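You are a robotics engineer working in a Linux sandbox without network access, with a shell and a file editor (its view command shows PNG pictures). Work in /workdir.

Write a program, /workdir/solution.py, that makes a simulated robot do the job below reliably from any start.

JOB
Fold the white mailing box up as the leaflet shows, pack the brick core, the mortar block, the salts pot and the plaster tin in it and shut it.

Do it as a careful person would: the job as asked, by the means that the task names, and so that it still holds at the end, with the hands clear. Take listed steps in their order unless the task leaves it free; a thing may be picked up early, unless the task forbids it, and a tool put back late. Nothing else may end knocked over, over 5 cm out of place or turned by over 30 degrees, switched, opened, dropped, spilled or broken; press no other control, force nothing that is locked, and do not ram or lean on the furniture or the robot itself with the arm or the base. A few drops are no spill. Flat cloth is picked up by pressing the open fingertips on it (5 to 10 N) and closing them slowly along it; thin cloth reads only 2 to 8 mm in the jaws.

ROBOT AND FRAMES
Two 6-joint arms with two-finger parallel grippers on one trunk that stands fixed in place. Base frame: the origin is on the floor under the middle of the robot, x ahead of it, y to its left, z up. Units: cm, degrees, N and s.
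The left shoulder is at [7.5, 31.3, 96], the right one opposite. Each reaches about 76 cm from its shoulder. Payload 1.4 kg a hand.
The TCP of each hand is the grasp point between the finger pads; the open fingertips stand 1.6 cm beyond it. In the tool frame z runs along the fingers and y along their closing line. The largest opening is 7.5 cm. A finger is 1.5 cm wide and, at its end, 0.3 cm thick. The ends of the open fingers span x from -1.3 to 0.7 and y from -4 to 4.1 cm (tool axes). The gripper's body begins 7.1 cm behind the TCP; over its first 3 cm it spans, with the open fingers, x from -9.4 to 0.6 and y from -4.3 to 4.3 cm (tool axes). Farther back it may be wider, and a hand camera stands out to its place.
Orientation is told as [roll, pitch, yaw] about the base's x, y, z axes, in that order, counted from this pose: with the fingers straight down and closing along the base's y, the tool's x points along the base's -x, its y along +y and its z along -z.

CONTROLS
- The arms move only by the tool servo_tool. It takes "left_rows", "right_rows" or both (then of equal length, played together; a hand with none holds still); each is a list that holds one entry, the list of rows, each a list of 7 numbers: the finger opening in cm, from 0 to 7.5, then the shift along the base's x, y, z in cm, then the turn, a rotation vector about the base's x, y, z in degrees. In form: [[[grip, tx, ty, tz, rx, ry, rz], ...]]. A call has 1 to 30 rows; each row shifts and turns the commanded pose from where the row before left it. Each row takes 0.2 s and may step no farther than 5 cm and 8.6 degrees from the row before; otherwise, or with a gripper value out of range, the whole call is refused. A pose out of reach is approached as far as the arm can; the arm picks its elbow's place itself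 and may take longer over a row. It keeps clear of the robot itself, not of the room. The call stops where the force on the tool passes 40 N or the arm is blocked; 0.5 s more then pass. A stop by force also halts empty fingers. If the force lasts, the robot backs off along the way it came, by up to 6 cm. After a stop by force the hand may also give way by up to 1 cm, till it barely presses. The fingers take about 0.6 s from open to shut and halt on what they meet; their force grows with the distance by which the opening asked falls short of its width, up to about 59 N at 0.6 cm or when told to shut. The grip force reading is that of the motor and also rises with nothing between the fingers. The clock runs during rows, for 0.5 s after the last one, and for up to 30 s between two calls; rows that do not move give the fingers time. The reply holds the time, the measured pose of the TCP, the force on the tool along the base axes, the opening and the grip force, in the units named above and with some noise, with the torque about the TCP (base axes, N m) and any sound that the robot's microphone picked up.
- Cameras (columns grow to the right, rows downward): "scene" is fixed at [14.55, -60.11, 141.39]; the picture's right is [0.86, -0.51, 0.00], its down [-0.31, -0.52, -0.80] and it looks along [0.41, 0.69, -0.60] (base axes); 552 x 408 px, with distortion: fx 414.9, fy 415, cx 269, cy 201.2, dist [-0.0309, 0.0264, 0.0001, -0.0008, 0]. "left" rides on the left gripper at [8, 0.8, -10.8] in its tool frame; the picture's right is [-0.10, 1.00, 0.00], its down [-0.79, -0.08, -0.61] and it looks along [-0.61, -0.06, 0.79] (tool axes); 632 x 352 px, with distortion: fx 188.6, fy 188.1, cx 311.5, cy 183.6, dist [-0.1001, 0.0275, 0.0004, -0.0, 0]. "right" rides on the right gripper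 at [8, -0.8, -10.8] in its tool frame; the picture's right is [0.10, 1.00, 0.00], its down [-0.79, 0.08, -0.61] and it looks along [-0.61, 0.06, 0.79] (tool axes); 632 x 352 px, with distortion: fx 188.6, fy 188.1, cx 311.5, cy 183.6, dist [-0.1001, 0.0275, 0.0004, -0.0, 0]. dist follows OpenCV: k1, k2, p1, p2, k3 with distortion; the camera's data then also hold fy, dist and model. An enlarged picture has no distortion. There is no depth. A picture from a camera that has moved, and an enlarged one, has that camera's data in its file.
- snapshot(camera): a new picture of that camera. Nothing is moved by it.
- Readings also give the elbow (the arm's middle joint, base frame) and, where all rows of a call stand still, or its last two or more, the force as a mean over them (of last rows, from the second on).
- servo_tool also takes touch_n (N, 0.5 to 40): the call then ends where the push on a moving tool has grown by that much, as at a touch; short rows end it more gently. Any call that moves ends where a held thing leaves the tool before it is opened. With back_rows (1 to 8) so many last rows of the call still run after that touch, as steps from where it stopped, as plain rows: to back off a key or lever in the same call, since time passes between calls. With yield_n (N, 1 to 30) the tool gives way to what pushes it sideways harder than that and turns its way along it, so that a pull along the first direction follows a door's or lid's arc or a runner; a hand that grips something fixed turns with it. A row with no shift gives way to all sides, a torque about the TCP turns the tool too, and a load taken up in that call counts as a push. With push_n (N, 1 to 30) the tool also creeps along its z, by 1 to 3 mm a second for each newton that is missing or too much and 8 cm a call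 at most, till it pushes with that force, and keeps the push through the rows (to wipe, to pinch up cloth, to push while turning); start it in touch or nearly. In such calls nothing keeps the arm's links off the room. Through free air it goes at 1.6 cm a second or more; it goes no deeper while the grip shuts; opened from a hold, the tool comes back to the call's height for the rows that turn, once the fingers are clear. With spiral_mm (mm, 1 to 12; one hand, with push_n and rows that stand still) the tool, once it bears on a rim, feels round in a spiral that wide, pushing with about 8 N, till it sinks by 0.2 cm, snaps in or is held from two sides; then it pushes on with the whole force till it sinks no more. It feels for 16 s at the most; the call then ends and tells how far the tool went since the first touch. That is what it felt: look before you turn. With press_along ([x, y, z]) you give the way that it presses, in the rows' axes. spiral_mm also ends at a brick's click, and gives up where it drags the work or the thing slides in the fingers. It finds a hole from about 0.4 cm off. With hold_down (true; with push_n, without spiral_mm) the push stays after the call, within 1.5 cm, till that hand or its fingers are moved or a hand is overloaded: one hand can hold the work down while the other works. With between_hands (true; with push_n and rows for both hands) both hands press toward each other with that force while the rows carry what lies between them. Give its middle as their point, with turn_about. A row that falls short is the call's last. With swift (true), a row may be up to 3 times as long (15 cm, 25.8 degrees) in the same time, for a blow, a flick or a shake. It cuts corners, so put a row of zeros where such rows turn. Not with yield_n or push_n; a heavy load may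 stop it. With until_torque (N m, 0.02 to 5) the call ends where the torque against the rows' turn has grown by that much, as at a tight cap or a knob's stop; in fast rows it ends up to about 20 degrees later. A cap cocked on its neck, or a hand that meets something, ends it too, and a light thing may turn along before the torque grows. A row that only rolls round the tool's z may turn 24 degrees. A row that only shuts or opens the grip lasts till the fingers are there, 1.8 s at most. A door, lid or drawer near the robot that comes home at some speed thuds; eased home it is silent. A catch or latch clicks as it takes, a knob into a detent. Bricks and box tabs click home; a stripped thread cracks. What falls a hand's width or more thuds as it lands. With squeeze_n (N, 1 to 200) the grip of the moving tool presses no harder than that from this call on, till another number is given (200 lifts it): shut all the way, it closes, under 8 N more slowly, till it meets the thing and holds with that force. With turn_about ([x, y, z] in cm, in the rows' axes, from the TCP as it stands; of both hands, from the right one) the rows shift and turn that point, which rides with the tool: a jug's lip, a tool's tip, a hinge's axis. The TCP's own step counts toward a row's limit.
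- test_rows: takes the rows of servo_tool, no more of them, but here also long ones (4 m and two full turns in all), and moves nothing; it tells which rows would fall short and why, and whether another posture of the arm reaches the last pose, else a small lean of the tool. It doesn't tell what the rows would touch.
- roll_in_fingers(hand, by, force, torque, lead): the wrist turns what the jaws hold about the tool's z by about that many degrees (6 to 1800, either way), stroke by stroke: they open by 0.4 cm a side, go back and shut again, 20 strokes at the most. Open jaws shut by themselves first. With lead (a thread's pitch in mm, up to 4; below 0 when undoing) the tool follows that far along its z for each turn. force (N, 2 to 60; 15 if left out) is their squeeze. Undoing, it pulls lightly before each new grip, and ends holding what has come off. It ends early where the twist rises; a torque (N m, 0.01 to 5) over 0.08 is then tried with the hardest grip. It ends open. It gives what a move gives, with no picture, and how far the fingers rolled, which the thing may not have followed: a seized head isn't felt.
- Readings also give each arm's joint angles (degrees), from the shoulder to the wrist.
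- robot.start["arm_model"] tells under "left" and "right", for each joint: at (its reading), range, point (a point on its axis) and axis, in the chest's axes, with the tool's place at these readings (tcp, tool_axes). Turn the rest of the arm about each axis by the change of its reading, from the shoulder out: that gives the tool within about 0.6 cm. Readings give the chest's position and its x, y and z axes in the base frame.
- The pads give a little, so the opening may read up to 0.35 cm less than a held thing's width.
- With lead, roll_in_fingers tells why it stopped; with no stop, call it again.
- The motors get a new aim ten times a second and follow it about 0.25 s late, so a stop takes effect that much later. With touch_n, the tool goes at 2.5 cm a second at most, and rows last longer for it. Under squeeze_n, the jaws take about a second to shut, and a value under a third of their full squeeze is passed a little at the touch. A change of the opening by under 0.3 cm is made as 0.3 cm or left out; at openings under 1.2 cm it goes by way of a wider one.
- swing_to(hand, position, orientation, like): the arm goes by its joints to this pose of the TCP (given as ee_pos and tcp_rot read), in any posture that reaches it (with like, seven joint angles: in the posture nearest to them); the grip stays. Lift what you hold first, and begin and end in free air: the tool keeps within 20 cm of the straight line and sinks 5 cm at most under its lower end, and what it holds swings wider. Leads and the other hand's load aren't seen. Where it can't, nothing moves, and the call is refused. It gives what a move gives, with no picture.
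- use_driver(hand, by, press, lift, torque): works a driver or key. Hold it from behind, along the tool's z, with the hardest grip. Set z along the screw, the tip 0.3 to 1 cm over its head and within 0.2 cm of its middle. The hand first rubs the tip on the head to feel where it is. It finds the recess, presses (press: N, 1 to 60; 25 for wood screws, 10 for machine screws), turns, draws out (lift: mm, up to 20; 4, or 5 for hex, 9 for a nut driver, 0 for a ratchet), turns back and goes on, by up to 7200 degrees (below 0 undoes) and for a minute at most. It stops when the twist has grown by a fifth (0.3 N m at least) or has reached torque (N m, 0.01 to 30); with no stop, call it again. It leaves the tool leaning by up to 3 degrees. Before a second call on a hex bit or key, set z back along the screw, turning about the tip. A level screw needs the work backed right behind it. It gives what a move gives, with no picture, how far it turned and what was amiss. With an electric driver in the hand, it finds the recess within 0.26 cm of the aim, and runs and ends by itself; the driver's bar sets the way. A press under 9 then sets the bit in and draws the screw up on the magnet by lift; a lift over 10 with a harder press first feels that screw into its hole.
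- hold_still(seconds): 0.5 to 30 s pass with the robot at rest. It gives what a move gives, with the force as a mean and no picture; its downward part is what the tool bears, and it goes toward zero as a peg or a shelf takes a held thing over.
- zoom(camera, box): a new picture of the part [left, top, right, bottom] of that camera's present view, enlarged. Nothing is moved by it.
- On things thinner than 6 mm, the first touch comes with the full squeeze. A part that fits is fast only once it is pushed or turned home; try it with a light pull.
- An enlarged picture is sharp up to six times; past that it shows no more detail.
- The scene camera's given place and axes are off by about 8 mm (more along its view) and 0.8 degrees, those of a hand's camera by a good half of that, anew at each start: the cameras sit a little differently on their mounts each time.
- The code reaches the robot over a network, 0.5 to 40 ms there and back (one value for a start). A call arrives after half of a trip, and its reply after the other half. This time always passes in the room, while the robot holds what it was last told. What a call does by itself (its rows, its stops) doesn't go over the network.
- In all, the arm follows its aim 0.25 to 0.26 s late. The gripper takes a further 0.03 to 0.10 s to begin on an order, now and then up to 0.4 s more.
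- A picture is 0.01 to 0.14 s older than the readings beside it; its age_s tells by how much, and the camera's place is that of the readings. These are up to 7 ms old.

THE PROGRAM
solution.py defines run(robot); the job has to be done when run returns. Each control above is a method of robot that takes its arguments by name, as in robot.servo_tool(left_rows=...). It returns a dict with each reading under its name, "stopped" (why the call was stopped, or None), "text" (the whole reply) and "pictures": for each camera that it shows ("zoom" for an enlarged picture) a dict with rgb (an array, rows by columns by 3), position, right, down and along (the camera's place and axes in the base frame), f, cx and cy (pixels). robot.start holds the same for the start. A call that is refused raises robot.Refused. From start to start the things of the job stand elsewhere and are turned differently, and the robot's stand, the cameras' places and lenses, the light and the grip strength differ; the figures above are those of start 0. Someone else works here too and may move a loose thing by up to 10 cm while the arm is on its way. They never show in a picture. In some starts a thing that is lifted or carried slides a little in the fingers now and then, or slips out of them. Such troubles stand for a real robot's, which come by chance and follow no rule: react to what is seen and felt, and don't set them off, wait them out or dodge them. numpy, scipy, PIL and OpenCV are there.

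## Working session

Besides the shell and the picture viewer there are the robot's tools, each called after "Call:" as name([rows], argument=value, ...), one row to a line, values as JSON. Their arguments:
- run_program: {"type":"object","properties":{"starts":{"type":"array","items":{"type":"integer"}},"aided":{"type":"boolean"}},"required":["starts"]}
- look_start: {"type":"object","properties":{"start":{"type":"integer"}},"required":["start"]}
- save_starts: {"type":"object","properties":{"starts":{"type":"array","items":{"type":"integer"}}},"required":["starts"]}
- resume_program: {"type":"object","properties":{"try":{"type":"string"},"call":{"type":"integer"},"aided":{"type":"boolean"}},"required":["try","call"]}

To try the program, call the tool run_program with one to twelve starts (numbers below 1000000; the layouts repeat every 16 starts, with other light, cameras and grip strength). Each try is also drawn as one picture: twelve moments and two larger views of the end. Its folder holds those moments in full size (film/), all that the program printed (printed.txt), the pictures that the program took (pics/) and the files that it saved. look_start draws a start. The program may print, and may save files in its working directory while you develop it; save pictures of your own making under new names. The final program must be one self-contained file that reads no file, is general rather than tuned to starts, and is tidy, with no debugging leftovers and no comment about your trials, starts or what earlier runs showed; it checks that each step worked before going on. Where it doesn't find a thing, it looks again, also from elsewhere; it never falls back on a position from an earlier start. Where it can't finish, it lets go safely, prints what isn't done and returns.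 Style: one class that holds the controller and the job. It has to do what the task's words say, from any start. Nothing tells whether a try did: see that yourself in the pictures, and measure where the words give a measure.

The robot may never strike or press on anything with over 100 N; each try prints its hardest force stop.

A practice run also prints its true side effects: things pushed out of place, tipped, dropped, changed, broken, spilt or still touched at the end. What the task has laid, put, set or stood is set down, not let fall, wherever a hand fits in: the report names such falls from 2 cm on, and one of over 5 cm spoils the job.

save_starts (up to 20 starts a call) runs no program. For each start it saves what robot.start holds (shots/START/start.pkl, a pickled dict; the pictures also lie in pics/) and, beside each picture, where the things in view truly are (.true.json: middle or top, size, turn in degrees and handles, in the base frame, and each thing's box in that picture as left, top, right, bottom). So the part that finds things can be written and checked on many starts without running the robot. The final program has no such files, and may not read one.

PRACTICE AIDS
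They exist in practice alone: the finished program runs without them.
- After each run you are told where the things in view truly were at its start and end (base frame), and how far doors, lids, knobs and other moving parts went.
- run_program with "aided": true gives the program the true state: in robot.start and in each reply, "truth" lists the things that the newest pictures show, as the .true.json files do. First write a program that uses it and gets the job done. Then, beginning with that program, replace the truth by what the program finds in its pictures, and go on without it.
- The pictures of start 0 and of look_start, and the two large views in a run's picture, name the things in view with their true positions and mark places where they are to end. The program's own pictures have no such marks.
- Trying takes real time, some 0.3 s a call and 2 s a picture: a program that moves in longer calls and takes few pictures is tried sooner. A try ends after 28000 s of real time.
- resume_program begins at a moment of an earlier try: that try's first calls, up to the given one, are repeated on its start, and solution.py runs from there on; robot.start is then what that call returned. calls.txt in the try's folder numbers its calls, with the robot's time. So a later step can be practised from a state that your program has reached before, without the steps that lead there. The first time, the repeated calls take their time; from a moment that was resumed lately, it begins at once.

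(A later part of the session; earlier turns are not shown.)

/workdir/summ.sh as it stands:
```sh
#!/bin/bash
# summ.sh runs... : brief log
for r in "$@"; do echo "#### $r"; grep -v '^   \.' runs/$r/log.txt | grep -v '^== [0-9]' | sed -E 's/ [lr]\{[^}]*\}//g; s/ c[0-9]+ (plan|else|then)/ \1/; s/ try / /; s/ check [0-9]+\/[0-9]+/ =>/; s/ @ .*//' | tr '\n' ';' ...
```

```bash
cd /workdir; ./summ.sh $(ls runs | tail -10)
```

```text
#### 060_start0
 c35 raise_side side-; plan 1.6; c55 => s-=0; c55 raise_side side-; plan 1.6; c76 => s-=0; c76 raise_side side-; plan 1.8; c96 => s-=0; c96 raise_side side-; plan 1.9; c119 => s-=0; c119 raise_side side-; plan 2.0; c140 => s-=0;e 1488, in fold; self.persist(step, name, done=lambda: self.angle(name) >= good, enough=lambda: self.angle(name) >= enough); ~~~~~~~~~~~~^^^^^^^^^^^^^^^^^^^^^^^^^^^^^^^^^^^^^^^^^^^^^^^^^^^^^^^^^^^^^^^^^^^^^^^^^^^^^^^^^^^^^^^^^^^^^^; File "solution.py", line 1485, in persist; raise Unfinished(" ".join([step.__name__.replace("_", " "), *arguments]));<run_path>.Unfinished: raise side side-;;== end call 140 t=232 cpu=17 at=47.1,8.1,15/0;
#### 060_start13
 c35 raise_side side-; plan 3.0; c57 => s-=25; plan 4.9; else 2.9 SLIDE{x:-5.0 y:-4.2 turn:-25.7}; plan 0.5; POSE OFF [ 33.94 5.15 -39.44] [38.5, 6.6] -16.0; c74 => ; then 4.3; c111 => s-=92 fe-=-23 be-=-22; c111 raise_side side+; plan 1.7; c134 => s+=0; c134 raise_side side+; plan 1.7; c153 => s+=24; plan 1.6; c194 => s+=83 fe+=-1 be+=-1; c194 fold_ear front ear+; plan 2.4; c223 => fe+=11 s+=82; c223 fold_ear front ear+; plan 1.8; c249 => fe+=89 s+=74; c249 fold_ear back ear+; plan 2.8; c277 => be+=93 s+=74; c277 fold_ear front ear-; plan 11.1; else 3.9 SLIDE{x:7.4 y:0.2 turn:18.8}; plan 0.1; POSE OFF [44.73 6.99 1.84] [43.2, 5.8] -12.0; c294 => ; then 3.6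; c324 => fe-=93 s-=78; c324 fold_ear back ear-; plan 1.7; c351 => be-=93 s-=79; c351 square_side side+; plan 2.0; c367 => s+=82; c367 square_side side+; plan 1.9; c386 => s+=82; c386 square_side side-; plan 1.2; c403 => s-=91; c403 raise_front front; plan 4.5; else 3.7 SLIDE{x:-0.6 y:0.9 turn:19.1}; c425 => front=12 top=-1 inner=-0; plan 4.4; c458 => front=52 top=2 inner=2; c458 roll_front; plan 3.5; c495 => front=52 top=56 inner=50; c495 roll_front; plan 2.9; c522 => front=52 top=52 inner=50; c522 roll_front; plan 3.0; c547 => front=52 top=48 inner=50; c547 roll_front; plan 3.5; c576 => front=52 top=48 inner=50; c576 roll_front; plan 3.6; c601 => front=52 top=48 inner=50; try: steps[i](); ~~~~~~~~^^; File "solution.py", line 1499, in <lambda>; S += [lambda: self.persist(self.roll_front, done=lambda: self.clicks >= 2)]; ~~~~~~~~~~~~^^^^^^^^^^^^^^^^^^^^^^^^^^^^^^^^^^^^^^^^^^^^^^^^; File "solution.py", line 1485, in persist; raise Unfinished(" ".join([step.__name__.replace("_", " "), *arguments]));<run_path>.Unfinished: roll front;;== end call 601 t=902 cpu=96 front=52 inner=50 be-=93 fe-=93 s-=90 be+=93 fe+=89 s+=82 top=48 at=43.3,5.9,-12/0;
#### 060_start18
 c35 raise_side side-; plan 1.2; c54 => s-=7; c54 raise_side side-; plan 4.3; c74 => s-=34; plan 3.1; c111 => s-=92 fe-=-30 be-=-30; c111 raise_side side+; plan 1.6; c132 => s+=2; c132 raise_side side+; plan 1.4; c153 => s+=25; plan 1.2; c190 => s+=85 fe+=-0 be+=-1; c190 fold_ear front ear+; plan 4.2; ## c222 stopped stopped in row 2 (left hand): the force on the tool passed its limit at 40 N (the readings are from after the stop); the commanded pose is now the measured one; c226 setback the arm stopped: stopped in row 2 (left hand): the force on the tool passed its limit at 40 N (the readings are from after the stop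); the commanded pose is now the measured one; POSE OFF [34.96 -2.18 29.24] [31.6, -4.1] 17.0; c229 => ; c229 fold_ear front ear+; plan 3.7; c255 => fe+=92 s+=76; c255 fold_ear back ear+; plan 3.5; c282 => be+=92 s+=76; c282 fold_ear front ear-; plan 7.8; else 1.8 SLIDE{x:7.3 y:-1.7 turn:3.9}; plan 2.0; POSE OFF [38.46 -5.63 20.77] [35.6, -5.1] 20.0; c300 => ; then 1.5; c330 => fe-=92 s-=80; c330 fold_ear back ear-; plan 14.6; else 5.7 SLIDE{x:9.3 y:-6.9 turn:-40.0}; plan 1.1; POSE OFF [ 44.53 -11.79 -20.08] [40.8, -6.7] 22.0; c348 => ; then 7.2; c376 => be-=86 s-=75; c376 square_side side+; plan 2.0; c394 => s+=84; c394 square_side side-; plan 1.1; c411 => s-=92; c411 raise_front front; plan 3.5; c433 => front=12 top=0 inner=0; plan 3.5; c469 => front=51 top=2 inner=2; c469 roll_front; plan 3.4; ## c499 stopped stopped in row 2 (right hand): the held thing left the tool; the commanded pose is now the measured one; ## c501 stopped stopped in row 2 (right hand): the held thing left the tool; the commanded pose is now the measured one; c510 => front=52 top=36 inner=66; c510 roll_front; plan 3.8; c542 => front=52 top=14 inner=71; c542 roll_front; plan 3.8; ## c576 stopped stopped in row 1 (right hand): the held thing left the tool; the commanded pose is now the measured one; c585 => front=52 top=24 inner=75; c585 roll_front; plan 2.6; c618 => front=52 top=12 inner=75; c618 roll_front; plan 3.1; c658 => front=52 top=25 inner=76; try: steps[i](); ~~~~~~~~^^; File "solution.py", line 1499, in <lambda>; S += [lambda: self.persist(self.roll_front, done=lambda: self.clicks >= 2)]; ~~~~~~~~~~~~^^^^^^^^^^^^^^^^^^^^^^^^^^^^^^^^^^^^^^^^^^^^^^^^; File "solution.py", line 1485, in persist; raise Unfinished(" ".join([step.__name__.replace("_", " "), *arguments]));<run_path>.Unfinished: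 roll front;;== end call 658 t=951 cpu=90 front=52 inner=77 be-=86 fe-=90 s-=92 be+=92 fe+=89 s+=84 top=24 at=41.1,-6.7,22/0;
#### 060_start19
 c35 raise_side side-; plan 8.0; else 1.9 SLIDE{x:-5.9 y:-2.9 turn:-7.0}; plan 0.4; POSE OFF [ 43.33 0.39 -36.86] [46.2, 1.3] -31.0; c53 => ; then 2.1; c74 => s-=25; plan 1.5; ## c78 stopped stopped in row 7 (right hand): the force on the tool passed its limit at 40 N (the readings are from after the stop); the commanded pose is now the measured one; c82 setback the arm stopped: stopped in row 7 (right hand): the force on the tool passed its limit at 40 N (the readings are from after the stop); the commanded pose is now the measured one; c85 => ; c85 raise_side side-; plan 2.3; c128 => s-=49 fe-=0 be-=0; c128 raise_side side-; plan 1.7; c161 => s-=88 fe-=-16 be-=-15; c161 raise_side side+; plan 2.0; c184 => s+=0; c184 raise_side side+; plan 2.6; c207 => s+=24; plan 1.3; c254 => s+=84 fe+=-1 be+=-1; c254 fold_ear front ear+; plan 1.8; c281 => fe+=93 s+=76; c281 fold_ear back ear+; plan 7.9; else 3.3 SLIDE{x:-2.9 y:0.5 turn:40.0}; plan 0.9; ## c291 stopped stopped in row 2 (left hand): the force on the tool passed its limit at 40 N (the readings are from after the stop); the commanded pose is now the measured one; c295 setback the arm stopped: stopped in row 2 (left hand): the force on the tool passed its limit at 40 N (the readings are from after the stop); the commanded pose is now the measured one; c298 => ; c298 fold_ear back ear+; plan 8.6; else 3.9 SLIDE{x:1.4 y:0.6 turn:30.2}; plan 1.6; POSE OFF [46.64 1.79 -2.3 ] [46.4, 0.3] -30.0; c318 => ; then 8.7; c360 => be+=47 s+=83; c360 fold_ear back ear+; plan 1.4; c387 => be+=87 s+=73; c387 fold_ear front ear-; plan 3.3; c416 => fe-=90 s-=75; c416 fold_ear back ear-; plan 0.9; c446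 => be-=94 s-=79; c446 square_side side+; plan 0.7; c463 => s+=82; c463 square_side side+; plan 1.0; c483 => s+=83; c483 square_side side-; plan 0.8; c502 => s-=89; c502 raise_front front; plan 3.2; c526 => front=3 top=-1 inner=-1; c526 raise_front front; plan 3.2; c550 => front=12 top=-1 inner=-1; plan 4.7; else 4.8 SLIDE{x:-1.6 y:4.2 turn:2.9}; c587 => front=51 top=2 inner=2; c587 roll_front; plan 3.0; c629 => front=91 top=70 inner=106; plan 0.2; ## c641 heard: click, click; c645 => front=90 top=94 inner=88; c645 raise_back back; plan 0.4; c668 => back=30 lid=0; c668 fold_wing wing+; plan 329.0; else 3.7 SLIDE{x:-3.4 y:-10.2 turn:40.0}; plan 0.1; c687 => ; then 12.9; c713 => w+=91 back=30 lid=-0 flap=-7; c713 fold_wing wing-; plan 5.5; else 1.4 SLIDE{x:5.4 y:0.8 turn:2.2}; plan 0.1; c731 => ; then 1.2; c757 => w-=92 back=33 lid=-0 flap=-9; c757 fold_flap flap; plan 0.4; c781 => flap=66 back=33 lid=-0; c781 pack brick core; plan 0.7; c796 => ; c796 pack mortar block; plan 1.7; ## c808 proached as far as the arm can: row 3 (row 3: the arm is stretched; short by 1.1 cm and 0.0 degrees); c812 setback the arm stopped: out of reach; POSE OFF [ 48.26 -10.4 7.74] [46.3, -6.6] 14.0; c815 => ; c815 pack mortar block; File "solution.py", line 671, in search; costs = cost(dict(zip(ranges, tried.T))); File "solution.py", line 696, in cost; ways, dislike = build(own(settings, hand)); ~~~~~^^^^^^^^^^^^^^^^^^^^^; File "solution.py", line 1053, in build; take = np.append(self.places[name][:2], TABLE + 2.0) + 0 * R[..., 2]; ~~~~~~~~~~~^^^^^^;KeyError: 'mortar block';;== end call 815 t=1295 cpu=179 back=19 front=90 inner=98 be-=92 fe-=90 w-=92 s-=90 lid=0 flap=65 be+=86 fe+=90 w+=91 s+=90 top=81 at=46.3,-6.6,14/0;
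#### 060_start21
 c35 raise_side side-; plan 5.1; else 2.1 SLIDE{x:-8.1 y:0.3 turn:10.2}; plan 1.0; POSE OFF [45.06 8.35 28.55] [47.9, 8.7] 20.0; c49 => ; then 1.8; c70 => s-=5; c70 raise_side side-; plan 2.3; c91 => s-=32; plan 1.5; c130 => s-=63 fe-=0 be-=0; c130 raise_side side-; plan 1.7; c167 => s-=67 fe-=0 be-=0; c167 raise_side side-; plan 1.9; c203 => s-=66 fe-=-0 be-=0; c203 raise_side side-; plan 1.9; c240 => s-=67 fe-=-0 be-=0;e 1488, in fold; self.persist(step, name, done=lambda: self.angle(name) >= good, enough=lambda: self.angle(name) >= enough); ~~~~~~~~~~~~^^^^^^^^^^^^^^^^^^^^^^^^^^^^^^^^^^^^^^^^^^^^^^^^^^^^^^^^^^^^^^^^^^^^^^^^^^^^^^^^^^^^^^^^^^^^^^; File "solution.py", line 1485, in persist; raise Unfinished(" ".join([step.__name__.replace("_", " "), *arguments]));<run_path>.Unfinished: raise side side-;;== end call 240 t=349 cpu=31 s-=66 at=48.1,8.7,20/0;
#### 060_start25
 c35 raise_side side-; plan 5.3; else 1.4 SLIDE{x:4.5 y:4.6 turn:3.8}; plan 4.1; POSE OFF [39.25 -1.74 38.34] [37.7, -3.3] 38.0; c51 => ; then 1.0; c71 => s-=6; c71 raise_side side-; plan 3.8; c90 => s-=33; plan 1.5; c126 => s-=60 fe-=-0 be-=0; c126 raise_side side-; plan 1.0; c161 => s-=67 fe-=-0 be-=0; c161 raise_side side-; plan 1.2; c196 => s-=86 fe-=-8 be-=-9; c196 raise_side side+; plan 1.3; c218 => s+=3; c218 raise_side side+; plan 1.5; c238 => s+=24; plan 0.8; c279 => s+=81 fe+=-2 be+=-1; c279 fold_ear front ear+; plan 3.5; c306 => fe+=89 s+=73; c306 fold_ear back ear+; plan 1.7; c337 => be+=92 s+=72; c337 fold_ear front ear-; plan 1.2; c364 => fe-=92 s-=80; c364 fold_ear back ear-; plan 9.1; else 3.1 SLIDE{x:5.2 y:-6.7 turn:-27.4}; plan 0.1; POSE OFF [ 42.96 -10.26 10.71] [39.7, -5.7] 39.0; c380 => ; then 5.3; ## c384 r as the arm can: row 12 (row 12: the arm would meet the other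 arm; short by 0.5 cm and 1.0 degrees); ## c385 far as the arm can: row 4 (row 4: the arm would meet the other arm; short by 0.9 cm and 0.0 degrees); c388 setback the arm stopped: out of reach; c391 => ; c391 fold_ear back ear-; plan 8.9; else 3.2 SLIDE{x:5.8 y:1.9 turn:-21.5}; plan 0.0; POSE OFF [45.47 -4.21 16.96] [43.0, -3.0] 41.0; c408 => ; then 4.2; c433 => be-=88 s-=74; c433 square_side side+; plan 0.8; c451 => s+=80; c451 square_side side+; plan 0.8; c471 => s+=81; c471 square_side side-; plan 0.6; c490 => s-=86; c490 raise_front front; plan 3.0; c511 => front=0 top=0 inner=0; c511 raise_front front; plan 3.7; c533 => front=0 top=0 inner=-1; c533 raise_front front; plan 3.8; c557 => front=0 top=0 inner=0; c557 raise_front front; plan 3.4; c578 => front=11 top=0 inner=0; plan 4.0; c609 => front=52 top=2 inner=2; c609 roll_front; plan 5.7; else 3.7 SLIDE{x:-3.6 y:3.9 turn:-1.8}; plan 0.1; POSE OFF [39.55 0.7 38.44] [42.2, -1.9] 40.0; c632 => ; then 5.1; POSE OFF [42.17 -2.13 39.89] [40.4, 0.2] 38.0; c668 => front=71 top=28 inner=2; c668 roll_front; plan 2.9; c699 => front=82 top=38 inner=16; c699 roll_front; plan 3.4; c737 => front=54 top=53 inner=48; c737 roll_front; plan 4.1; c765 => front=54 top=50 inner=48; c765 roll_front; plan 3.7; c796 => front=55 top=45 inner=51; try: steps[i](); ~~~~~~~~^^; File "solution.py", line 1499, in <lambda>; S += [lambda: self.persist(self.roll_front, done=lambda: self.clicks >= 2)]; ~~~~~~~~~~~~^^^^^^^^^^^^^^^^^^^^^^^^^^^^^^^^^^^^^^^^^^^^^^^^; File "solution.py", line 1485, in persist; raise Unfinished(" ".join([step.__name__.replace("_", " "), *arguments]));<run_path>.Unfinished: roll front;;== end call 796 t=1202 cpu=131 front=55 inner=51 be-=87 fe-=92 s-=86 be+=78 fe+=89 s+=80 top=44 at=39.9,2.9,37/0;
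#### 060_start26
 c35 raise_side side+; plan 4.9; else 2.2 SLIDE{x:-7.5 y:-8.5 turn:-9.3}; plan 0.0; POSE OFF [ 39.47 2.46 138.73] [43.1, 7.2] 151.0; c50 => ; then 2.9; ## c55 stopped stopped in row 2 (right hand): the arm was blocked (hand on something outside); the commanded pose is now the measured one; c59 setback the arm stopped: stopped in row 2 (right hand): the arm was blocked (hand on something outside); the commanded pose is now the measured one; c62 => ; c62 raise_side side+; plan 3.2; c82 => s+=26; plan 3.1; c118 => s+=89 fe+=-20 be+=-20; c118 raise_side side-; plan 1.7; c138 => s-=22; plan 1.3; c181 => s-=93 fe-=-36 be-=-33; c181 fold_ear front ear+; plan 1.4; c208 => fe+=90 s+=82; c208 fold_ear back ear+; plan 4.4; c235 => be+=89 s+=78; c235 fold_ear front ear-; plan 4.7; else 3.4 SLIDE{x:-3.6 y:2.5 turn:18.8}; c267 => fe-=4 s-=93; c267 fold_ear front ear-; plan 3.5; c303 => fe-=25 s-=86; c303 fold_ear front ear-; plan 2.1; c328 => fe-=90 s-=86; c328 fold_ear back ear-; plan 3.2; c357 => be-=92 s-=81; c357 square_side side+; plan 1.2; c375 => s+=90; c375 square_side side-; plan 0.7; c395 => s-=92; c395 raise_front front; plan 4.8; else 4.1 SLIDE{x:-3.0 y:-6.3 turn:-3.5}; ## c415 r as the arm can: row 11 (row 11: the arm would meet the other arm; short by 2.2 cm and 0.0 degrees); ## c418 far as the arm can: row 4 (row 4: the arm would meet the other arm; short by 1.5 cm and 0.0 degrees); c419 setback the arm stopped: out of reach; c422 => ; c422 raise_front front; plan 4.7; else 3.9 SLIDE{x:-3.5 y:-6.8 turn:-7.1}; c446 => front=11 top=-1 inner=-1; plan 4.5; else 4.7 SLIDE{x:-3.3 y:-4.1 turn:-6.1}; c486 => front=51 top=2 inner=2; c486 roll_front; plan 3.6; c527 => front=51 top=55 inner=45; c527 roll_front; plan 4.6; else 4.5 SLIDE{x:-3.7 y:-2.4 turn:-6.6}; ##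 c555 stopped stopped in row 1 (left hand): the held thing left the tool; the commanded pose is now the measured one; c562 => front=52 top=33 inner=65; c562 roll_front; plan 3.6; ## c585 stopped stopped in row 1 (left hand): the held thing left the tool; the commanded pose is now the measured one; ## c586 stopped stopped in row 2 (left hand): the held thing left the tool; the commanded pose is now the measured one; ## c593 stopped stopped in row 1 (left hand): the held thing left the tool; the commanded pose is now the measured one; c600 => front=52 top=29 inner=73; c600 roll_front; plan 4.3; ## c632 stopped stopped in row 1 (left hand): the held thing left the tool; the commanded pose is now the measured one; ## c633 stopped stopped in row 3 (left hand): the held thing left the tool; the commanded pose is now the measured one; c643 => front=51 top=25 inner=74; c643 roll_front; plan 3.2; ## c663 stopped stopped in row 2 (left hand): the held thing left the tool; the commanded pose is now the measured one; ## c664 stopped stopped in row 1 (left hand): the held thing left the tool; the commanded pose is now the measured one; ## c673 stopped stopped in row 1 (left hand): the held thing left the tool; the commanded pose is now the measured one; ## c675 stopped stopped in row 3 (left hand): the held thing left the tool; the commanded pose is now the measured one; c686 => front=51 top=25 inner=77; try: steps[i](); ~~~~~~~~^^; File "solution.py", line 1499, in <lambda>; S += [lambda: self.persist(self.roll_front, done=lambda: self.clicks >= 2)]; ~~~~~~~~~~~~^^^^^^^^^^^^^^^^^^^^^^^^^^^^^^^^^^^^^^^^^^^^^^^^; File "solution.py", line 1485, in persist; raise Unfinished(" ".join([step.__name__.replace("_", " "), *arguments]));<run_path>.Unfinished: roll front;;== end call 686 t=1022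 cpu=108 front=52 inner=77 be-=92 fe-=90 s-=92 be+=89 fe+=90 s+=90 top=25 at=43.2,6.9,151/0;
#### 060_start30
 c35 raise_side side-; plan 6.2; else 1.6 SLIDE{x:-7.6 y:5.6 turn:12.7}; plan 0.0; POSE OFF [41.43 1.44 34.89] [45.8, -1.3] 20.0; c54 => ; then 2.2; c74 => s-=24; plan 2.8; c109 => s-=88 fe-=-14 be-=-14; c109 raise_side side+; plan 1.9; c132 => s+=20; plan 1.8; c171 => s+=77 fe+=-1 be+=-1; c171 raise_side side+; plan 1.4; c206 => s+=94 fe+=-38 be+=-35; c206 fold_ear front ear+; plan 5.7; else 3.1 SLIDE{x:-3.2 y:-3.0 turn:-28.5}; plan 0.0; POSE OFF [41.73 -4.11 -5.52] [42.5, -1.8] 18.0; c224 => ; then 3.7; ## c248 stopped stopped in row 1 (right hand): the arm was blocked (hand on something outside); the commanded pose is now the measured one; c252 setback the arm stopped: stopped in row 1 (right hand): the arm was blocked (hand on something outside); the commanded pose is now the measured one; POSE OFF [42.02 -1.83 18.21] [40.1, -1.4] 13.0; c255 => ; c255 fold_ear front ear+; plan 1.4; c282 => fe+=90 s+=86; c282 fold_ear back ear+; plan 2.3; c311 => be+=92 s+=82; c311 fold_ear front ear-; plan 1.0; c339 => fe-=92 s-=82; c339 fold_ear back ear-; plan 5.0; else 1.8 SLIDE{x:6.5 y:0.1 turn:-28.6}; plan 0.0; POSE OFF [ 46.29 -1.36 -15.35] [44.3, 0.6] 14.0; c358 => ; then 3.8; c387 => be-=92 s-=82; c387 square_side side+; plan 1.4; c403 => s+=92; c403 square_side side-; plan 0.9; c422 => s-=89; c422 raise_front front; plan 2.9; c441 => front=13 top=-1 inner=0; plan 3.6; c475 => front=51 top=2 inner=2; c475 roll_front; plan 3.1; c518 => front=51 top=54 inner=54; c518 roll_front; plan 2.4; c543 => front=51 top=28 inner=58; c543 roll_front; plan 2.6; ## c567 stopped stopped in row 1 (right hand): the held thing left the tool; the commanded pose is now the measured one; c574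 => front=51 top=33 inner=64; c574 roll_front; plan 3.0; ## c601 stopped stopped in row 1 (right hand): the held thing left the tool; the commanded pose is now the measured one; c608 => front=51 top=28 inner=70; c608 roll_front; plan 4.4; ## c637 stopped stopped in row 1 (right hand): the held thing left the tool; the commanded pose is now the measured one; ## c640 stopped stopped in row 3 (right hand): the held thing left the tool; the commanded pose is now the measured one; ## c647 stopped stopped in row 3 (left hand): the force on the tool passed its limit at 41 N (the readings are from after the stop); the commanded pose is now the measured one; c651 setback the arm stopped: stopped in row 3 (left hand): the force on the tool passed its limit at 41 N (the readings are from after the stop); the commanded pose is now the measured one; c654 => ; try: steps[i](); ~~~~~~~~^^; File "solution.py", line 1499, in <lambda>; S += [lambda: self.persist(self.roll_front, done=lambda: self.clicks >= 2)]; ~~~~~~~~~~~~^^^^^^^^^^^^^^^^^^^^^^^^^^^^^^^^^^^^^^^^^^^^^^^^; File "solution.py", line 1485, in persist; raise Unfinished(" ".join([step.__name__.replace("_", " "), *arguments]));<run_path>.Unfinished: roll front;;== end call 654 t=907 cpu=92 back=1 front=89 inner=109 be-=85 fe-=90 s-=90 be+=91 fe+=90 s+=92 top=50 at=44.5,-0.8,15/11;
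#### 060_start31
 c35 raise_side side-; plan 4.1; c53 => s-=16; plan 3.8; ## c95 far as the arm can: row 9 (row 9: the arm would meet the other arm; short by 1.7 cm and 0.0 degrees); ## c96 far as the arm can: row 4 (row 4: the arm would meet the other arm; short by 2.1 cm and 0.0 degrees); c99 setback the arm stopped: out of reach; POSE OFF [43.97 -8.56 30.48] [41.6, -10.1] 27.0; c102 => ; c102 raise_side side-; plan 3.6; c139 => s-=91 fe-=-29 be-=-27; c139 raise_side side+; plan 1.7; c158 => s+=16; plan 1.3; c204 => s+=20 fe+=0 be+=0; c204 raise_side side+; plan 1.6; c239 => s+=88 fe+=-14 be+=-14; c239 fold_ear front ear+; plan 6.4; else 2.8 SLIDE{x:-5.6 y:4.9 turn:-23.0}; plan 0.2; ## c249 stopped stopped in row 2 (right hand): the force on the tool passed its limit at 40 N (the readings are from after the stop); the commanded pose is now the measured one; c253 setback the arm stopped: stopped in row 2 (right hand): the force on the tool passed its limit at 40 N (the readings are from after the stop); the commanded pose is now the measured one; c256 => ; c256 fold_ear front ear+; plan 6.4; else 2.6 SLIDE{x:-5.5 y:4.4 turn:-26.5}; plan 0.1; POSE OFF [35.79 -5.42 3.17] [38.4, -7.0] 26.0; c274 => ; then 5.0; ## c295 stopped stopped in row 1 (right hand): the arm was blocked (hand on something outside); the commanded pose is now the measured one; c299 setback the arm stopped: stopped in row 1 (right hand): the arm was blocked (hand on something outside); the commanded pose is now the measured one; POSE OFF [38.53 -6.82 26.11] [36.1, -7.2] 21.0; c302 => ; c302 fold_ear front ear+; plan 3.7; c329 => fe+=90 s+=80; c329 fold_ear back ear+; plan 2.1; ## c333 stopped stopped in row 7 (right hand): the force on the tool passed its limit at 40 N (the readings are from after the stop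); the commanded pose is now the measured one; c337 setback the arm stopped: stopped in row 7 (right hand): the force on the tool passed its limit at 40 N (the readings are from after the stop); the commanded pose is now the measured one; c340 => ; c340 fold_ear back ear+; plan 2.3; c370 => be+=88 s+=71; c370 fold_ear front ear-; plan 1.5; c397 => fe-=92 s-=84; c397 fold_ear back ear-; plan 12.9; else 3.5 SLIDE{x:2.8 y:-0.5 turn:-32.7}; plan 0.1; POSE OFF [ 39.26 -7.76 -11.86] [37.5, -6.0] 20.0; c416 => ; then 9.4; c455 => be-=71 s-=74; c455 fold_ear back ear-; plan 1.6; c481 => be-=93 s-=75; c481 square_side side+; plan 0.9; c499 => s+=88; c499 square_side side-; plan 1.2; c517 => s-=92; c517 raise_front front; plan 2.8; c540 => front=11 top=-0 inner=-0; plan 3.6; c575 => front=51 top=2 inner=2; c575 roll_front; plan 3.6; c609 => front=51 top=52 inner=52; c609 roll_front; plan 4.0; c640 => front=52 top=52 inner=52; c640 roll_front; plan 2.8; ## c668 stopped stopped in row 1 (right hand): the held thing left the tool; the commanded pose is now the measured one; c675 => front=52 top=32 inner=67; c675 roll_front; plan 2.8; ## c694 stopped stopped in row 2 (right hand): the held thing left the tool; the commanded pose is now the measured one; ## c695 stopped stopped in row 1 (right hand): the held thing left the tool; the commanded pose is now the measured one; ## c700 stopped stopped in row 1 (right hand): the held thing left the tool; the commanded pose is now the measured one; c707 => front=52 top=30 inner=71; c707 roll_front; plan 2.9; c740 => front=51 top=18 inner=72; try: steps[i](); ~~~~~~~~^^; File "solution.py", line 1499, in <lambda>; S += [lambda: self.persist(self.roll_front, done=lambda: self.clicks >= 2)]; ~~~~~~~~~~~~^^^^^^^^^^^^^^^^^^^^^^^^^^^^^^^^^^^^^^^^^^^^^^^^;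 File "solution.py", line 1485, in persist; raise Unfinished(" ".join([step.__name__.replace("_", " "), *arguments]));<run_path>.Unfinished: roll front;;== end call 740 t=1055 cpu=111 front=52 inner=73 be-=93 fe-=90 s-=91 be+=87 fe+=90 s+=88 top=18 at=37.7,-5.8,19/0;
#### 060_start8
 c35 raise_side side-; plan 15.4; else 2.4 SLIDE{x:3.4 y:2.0 turn:-18.8}; plan 1.0; POSE OFF [ 37.79 -2.17 -22.37] [35.6, -3.3] -4.0; c50 => ; then 12.8; ## c54 s the arm can: row 17 (row 17: the arm would meet the robot's body; short by 0.4 cm and 1.0 degrees); c58 setback the arm stopped: out of reach; c61 => ; c61 raise_side side-; plan 11.6; else 2.3 SLIDE{x:1.2 y:1.3 turn:-14.9}; plan 0.4; POSE OFF [ 36.31 -2.08 -18.78] [35.7, -2.4] -6.0; c79 => ; then 12.8; ## c87 as the arm can: row 1 (row 1: the arm would meet the robot's body; short by 1.4 cm and 0.0 degrees); c91 setback the arm stopped: out of reach; c94 => ; c94 raise_side side-; plan 12.2; else 2.3 SLIDE{x:1.0 y:-1.3 turn:31.8}; plan 0.2; POSE OFF [36.07 -3.89 26.45] [37.3, -4.3] -2.0; c110 => ; then 6.7; c131 => s-=8; c131 raise_side side-; plan 8.9; else 5.4 SLIDE{x:-1.8 y:0.6 turn:30.7}; plan 0.1; POSE OFF [35.51 -3.56 29.23] [38.0, -4.2] -1.0; c152 => ; then 8.0; c172 => s-=31; plan 5.7; else 2.6 SLIDE{x:3.3 y:-0.3 turn:-1.7}; plan 0.3; c191 => ; then 2.8; c227 => s-=86 fe-=-9 be-=-8; c227 raise_side side+; plan 7.1; else 3.1 SLIDE{x:-5.3 y:-1.0 turn:13.8}; plan 0.1; POSE OFF [34.83 -4.99 15.09] [38.2, -5.1] 0.0; c244 => ; then 4.4; c264 => s+=0; c264 raise_side side+; plan 4.3; c286 => s+=0; c286 raise_side side+; plan 5.3; else 1.7 SLIDE{x:-3.0 y:-0.1 turn:9.9}; plan 0.1; POSE OFF [34.74 -4.73 12.84] [36.6, -5.1] 2.0; c303 => ; then 3.0; c325 => s+=24; plan 3.9; ## c364 r as the arm can: row 10 (row 10: the arm would meet the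 other arm; short by 1.1 cm and 0.0 degrees); ## c365 far as the arm can: row 4 (row 4: the arm would meet the other arm; short by 2.0 cm and 0.0 degrees); ## c367 e arm can: row 5 (row 5: joint 4 at its end (1 is at the shoulder); short by 1.2 cm and 0.0 degrees); c368 setback the arm stopped: out of reach; c371 => ; c371 fold_ear front ear+; plan 3.8; c403 => fe+=-1 s+=95; c403 fold_ear front ear+; plan 1.8; c427 => fe+=5 s+=95; c427 fold_ear front ear+; plan 1.8; c455 => fe+=90 s+=83; c455 fold_ear back ear+; plan 4.3; c484 => be+=94 s+=78; c484 fold_ear front ear-; plan 2.2; POSE OFF [36.55 -5.13 2.45] [38.5, -5.3] 7.0; c526 => fe-=2 s-=86; c526 fold_ear front ear-; plan 1.2; c554 => fe-=93 s-=79; c554 fold_ear back ear-; plan 4.8; else 2.0 SLIDE{x:4.1 y:2.1 turn:-3.0}; plan 0.2; c573 => ; then 2.7; c600 => be-=90 s-=79; c600 square_side side+; plan 3.0; c615 => s+=92; c615 square_side side-; plan 1.2; c632 => s-=86; c632 raise_front front; plan 2.4; c653 => front=11 top=-0 inner=-0; plan 4.2; c691 => front=51 top=2 inner=2; c691 roll_front; plan 2.7; ## c721 r as the arm can: row 10 (row 10: the arm would meet the other arm; short by 1.0 cm and 0.0 degrees); ## c722 far as the arm can: row 4 (row 4: the arm would meet the other arm; short by 1.8 cm and 0.0 degrees); c725 setback the arm stopped: out of reach; c728 => ; c728 roll_front; plan 2.9; ## c754 stopped stopped in row 2 (right hand): the held thing left the tool; the commanded pose is now the measured one; c765 => front=52 top=26 inner=73; c765 roll_front; plan 3.8; ## c797 stopped stopped in row 11 (left hand): the force on the tool passed its limit at 52 N (the readings are from after the stop); the commanded pose is now the measured one; c801 setback the arm stopped: stopped in row 11 (left hand): the force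 on the tool passed its limit at 52 N (the readings are from after the stop); the commanded pose is now the measured one; c804 => ; c804 roll_front; plan 3.1; c838 => front=52 top=10 inner=72; c838 roll_front; plan 3.8; c882 => front=59 top=12 inner=81; try: steps[i](); ~~~~~~~~^^; File "solution.py", line 1499, in <lambda>; S += [lambda: self.persist(self.roll_front, done=lambda: self.clicks >= 2)]; ~~~~~~~~~~~~^^^^^^^^^^^^^^^^^^^^^^^^^^^^^^^^^^^^^^^^^^^^^^^^; File "solution.py", line 1485, in persist; raise Unfinished(" ".join([step.__name__.replace("_", " "), *arguments]));<run_path>.Unfinished: roll front;;== end call 882 t=1268 cpu=151 back=4 front=59 inner=81 be-=90 fe-=93 s-=86 be+=94 fe+=90 s+=91 top=12 at=41.8,-3.6,6/11;
```

```bash
cd /workdir
sed -i 's/| tr -s/| sed -E "s,stopped in row [0-9]+ ,,g; s,\\(the readings[^;]*;,,g; s,the commanded pose is now the measured one,,g; s,File .*Unfinished:,UNFINISHED,; s,POSE OFF[^;]*;,OFF;,g" | tr -s/' summ.sh
grep -n "" runs/060_start0/log.txt | sed -n '4,34p' | cut -c1-170; echo; awk '/c575 try roll_front/,/c609 check/' runs/060_start31/log.txt | cut -c1-170
```

```text
4: c35 plan 1.6 r{place:4.0 slant:28.1 flip:-1.0} l{u:2.6 v:3.5 heading:-2.5 lean:1.0 tip:0.0}
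5:   . c38 l z-0.3 0.0 -0.4 0.2 F 1.1 -0.9 -26.4 g 5.92 | at=47.0,8.0,15/0
6:   . c46 r z0.3 0.0 -0.2 0.0 F 0.6 0.8 -4.6 g 4.0 | 
7:   . c47 r z0.4 0.2 -0.7 -0.1 F 6.6 2.5 -5.6 g 4.03 | 
8:   . c48 r z0.4 0.1 -0.9 -0.3 F 8.9 2.7 -3.3 g 4.07 | 
9:   . c49 r z3.4 4.4 -0.3 -0.2 F -0.3 -0.2 0.2 g 4.0 | 
10: c55 check 354/355 s-=0 @ 46.0 8.8 15.5
11: c55 try raise_side side-
12: c55 plan 1.6 r{place:3.9 slant:26.9 flip:-0.7} l{u:1.0 v:3.0 heading:11.2 lean:3.4 tip:0.0}
13:   . c59 l z-0.4 0.1 -0.2 0.2 F 1.0 -0.8 -25.6 g 5.88 | 
14:   . c67 r z0.3 -0.5 -0.3 -0.1 F 0.7 0.9 -5.1 g 4.0 | 
15:   . c68 r z0.3 0.2 -0.8 -0.2 F 6.2 2.4 -5.9 g 4.03 | 
16:   . c69 r z0.3 0.1 -1.1 -0.3 F 9.6 3.8 -5.3 g 4.07 | 
17:   . c70 r z3.4 4.5 -0.3 -0.3 F -0.2 -0.2 0.3 g 4.0 | 
18: c76 check 356/359 s-=0 @ 46.1 8.8 15.6
19: c76 try raise_side side-
20: c76 plan 1.8 r{place:3.9 slant:25.6 flip:-0.1} l{u:5.0 v:3.5 heading:2.2 lean:-1.3 tip:0.0}
21:   . c79 l z-0.5 0.0 -0.2 0.2 F 0.9 -0.8 -25.8 g 5.88 | 
22:   . c87 r z0.3 -0.1 -0.2 -0.0 F 0.6 0.6 -4.4 g 4.0 | 
23:   . c88 r z0.3 0.1 -0.7 -0.2 F 6.5 2.0 -5.4 g 4.03 | 
24:   . c89 r z0.4 0.1 -1.0 -0.3 F 8.5 2.2 -3.2 g 4.07 | 
25:   . c90 r z3.4 4.5 -0.3 -0.3 F -0.0 -0.1 0.0 g 4.0 | 
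26: c96 check 359/361 s-=0 @ 46.2 8.7 15.5
27: c96 try raise_side side-
28: c96 plan 1.9 r{place:4.0 slant:27.7 flip:-0.2} l{u:3.1 v:2.4 heading:19.7 lean:-1.8 tip:0.0}
29:   . c100 l z-0.5 -0.0 -0.2 0.2 F 0.9 -0.7 -25.6 g 5.88 | 
30:   . c110 r z0.3 -0.3 -0.3 -0.1 F 0.5 0.3 -3.8 g 4.0 | 
31:   . c111 r z0.3 0.7 -0.9 -0.2 F 5.6 2.0 -3.9 g 4.03 | 
32:   . c112 r z0.4 0.1 -1.1 -0.3 F 9.2 3.5 -4.4 g 4.07 | 
33:   . c113 r z3.4 4.5 -0.3 -0.2 F 0.2 0.3 -0.5 g 4.0 | 
34: c119 check 349/351 s-=0 @ 46.2 8.7 15.6

 c575 try roll_front
 c575 plan 3.6 r{place:-1.1 slant:-26.2 flip:-0.7 lean:27.6} l{u:2.5 v:4.8 heading:-105.6 lean:-27.3 tip:0.0}
   . c578 l z0.1 0.2 0.3 0.2 F -0.7 -1.2 -18.9 g 5.86 | 
   . c585 r z6.1 -0.0 0.1 0.0 F -0.1 0.2 0.1 g 7.5 | front=54
   . c586 r z7.6 -0.1 0.2 -0.1 F -0.5 0.4 1.0 g 7.49 | front=70
   . c587 r z8.2 -0.2 -0.1 -0.2 F -0.3 1.7 0.7 g 7.49 | front=90 inner=4 top=5
   . c588 r z8.0 -0.2 -0.5 -0.2 F 0.9 4.3 -2.3 g 7.47 | inner=12 top=14
   . c589 r z7.5 -0.2 -0.7 -0.1 F 1.5 4.8 -3.5 g 7.47 | top=32
   . c590 r z6.2 -0.1 -0.3 -0.3 F 1.1 3.2 -3.2 g 7.49 | top=56
   . c591 r z5.5 -0.1 -0.1 -0.1 F 0.6 2.0 -2.2 g 7.49 | top=67
   . c592 r z5.4 -0.1 0.1 0.0 F 0.6 0.5 -2.2 g 7.5 | 
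   . c593 r z4.8 -0.0 0.2 0.2 F 1.4 -0.3 -5.6 g 7.5 | inner=19 top=72
   . c594 r z3.6 0.0 0.1 0.0 F 0.1 -1.3 -4.7 g 7.5 | inner=27 top=83
   . c595 r z3.0 -0.0 -0.4 -0.3 F -0.2 -1.1 -5.8 g 5.06 | front=88 inner=37 top=92
   . c596 r z2.3 -0.1 -0.2 -0.5 F -1.5 -2.1 -2.6 g 4.46 | inner=48
   . c597 r z2.3 -0.2 -0.2 -0.6 F -1.6 -2.1 -0.6 g 4.46 | 
   . c598 r z2.4 -0.2 -0.1 -0.6 F -1.3 -2.0 0.9 g 4.46 | 
   . c599 r z2.3 -0.1 0.2 -0.2 F 0.1 -2.0 -0.7 g 3.42 | inner=52
   . c600 r z2.2 -0.2 0.0 -0.0 F 1.0 -1.6 -0.3 g 2.08 | inner=68 fe-=90 s+=90 top=94
   . c601 r z2.2 -0.3 0.3 0.3 F 2.7 -1.8 -2.5 g 1.78 | inner=81 top=84 at=37.7,-5.9,19/0
   . c602 r z2.2 -0.2 0.3 0.3 F 2.6 -2.3 -3.8 | inner=89 top=79
   . c603 r z2.2 -0.2 0.2 0.4 F 2.6 -2.6 -5.6 | inner=95 s+=88 top=76
   . c604 r z2.2 -0.1 0.2 0.4 F 2.6 -2.7 -7.0 | inner=97
   . c605 r | front=52 inner=52 top=53
 c609 check 644/764 front=51 top=52 inner=52 @ 37.9 -5.7 19.4
```

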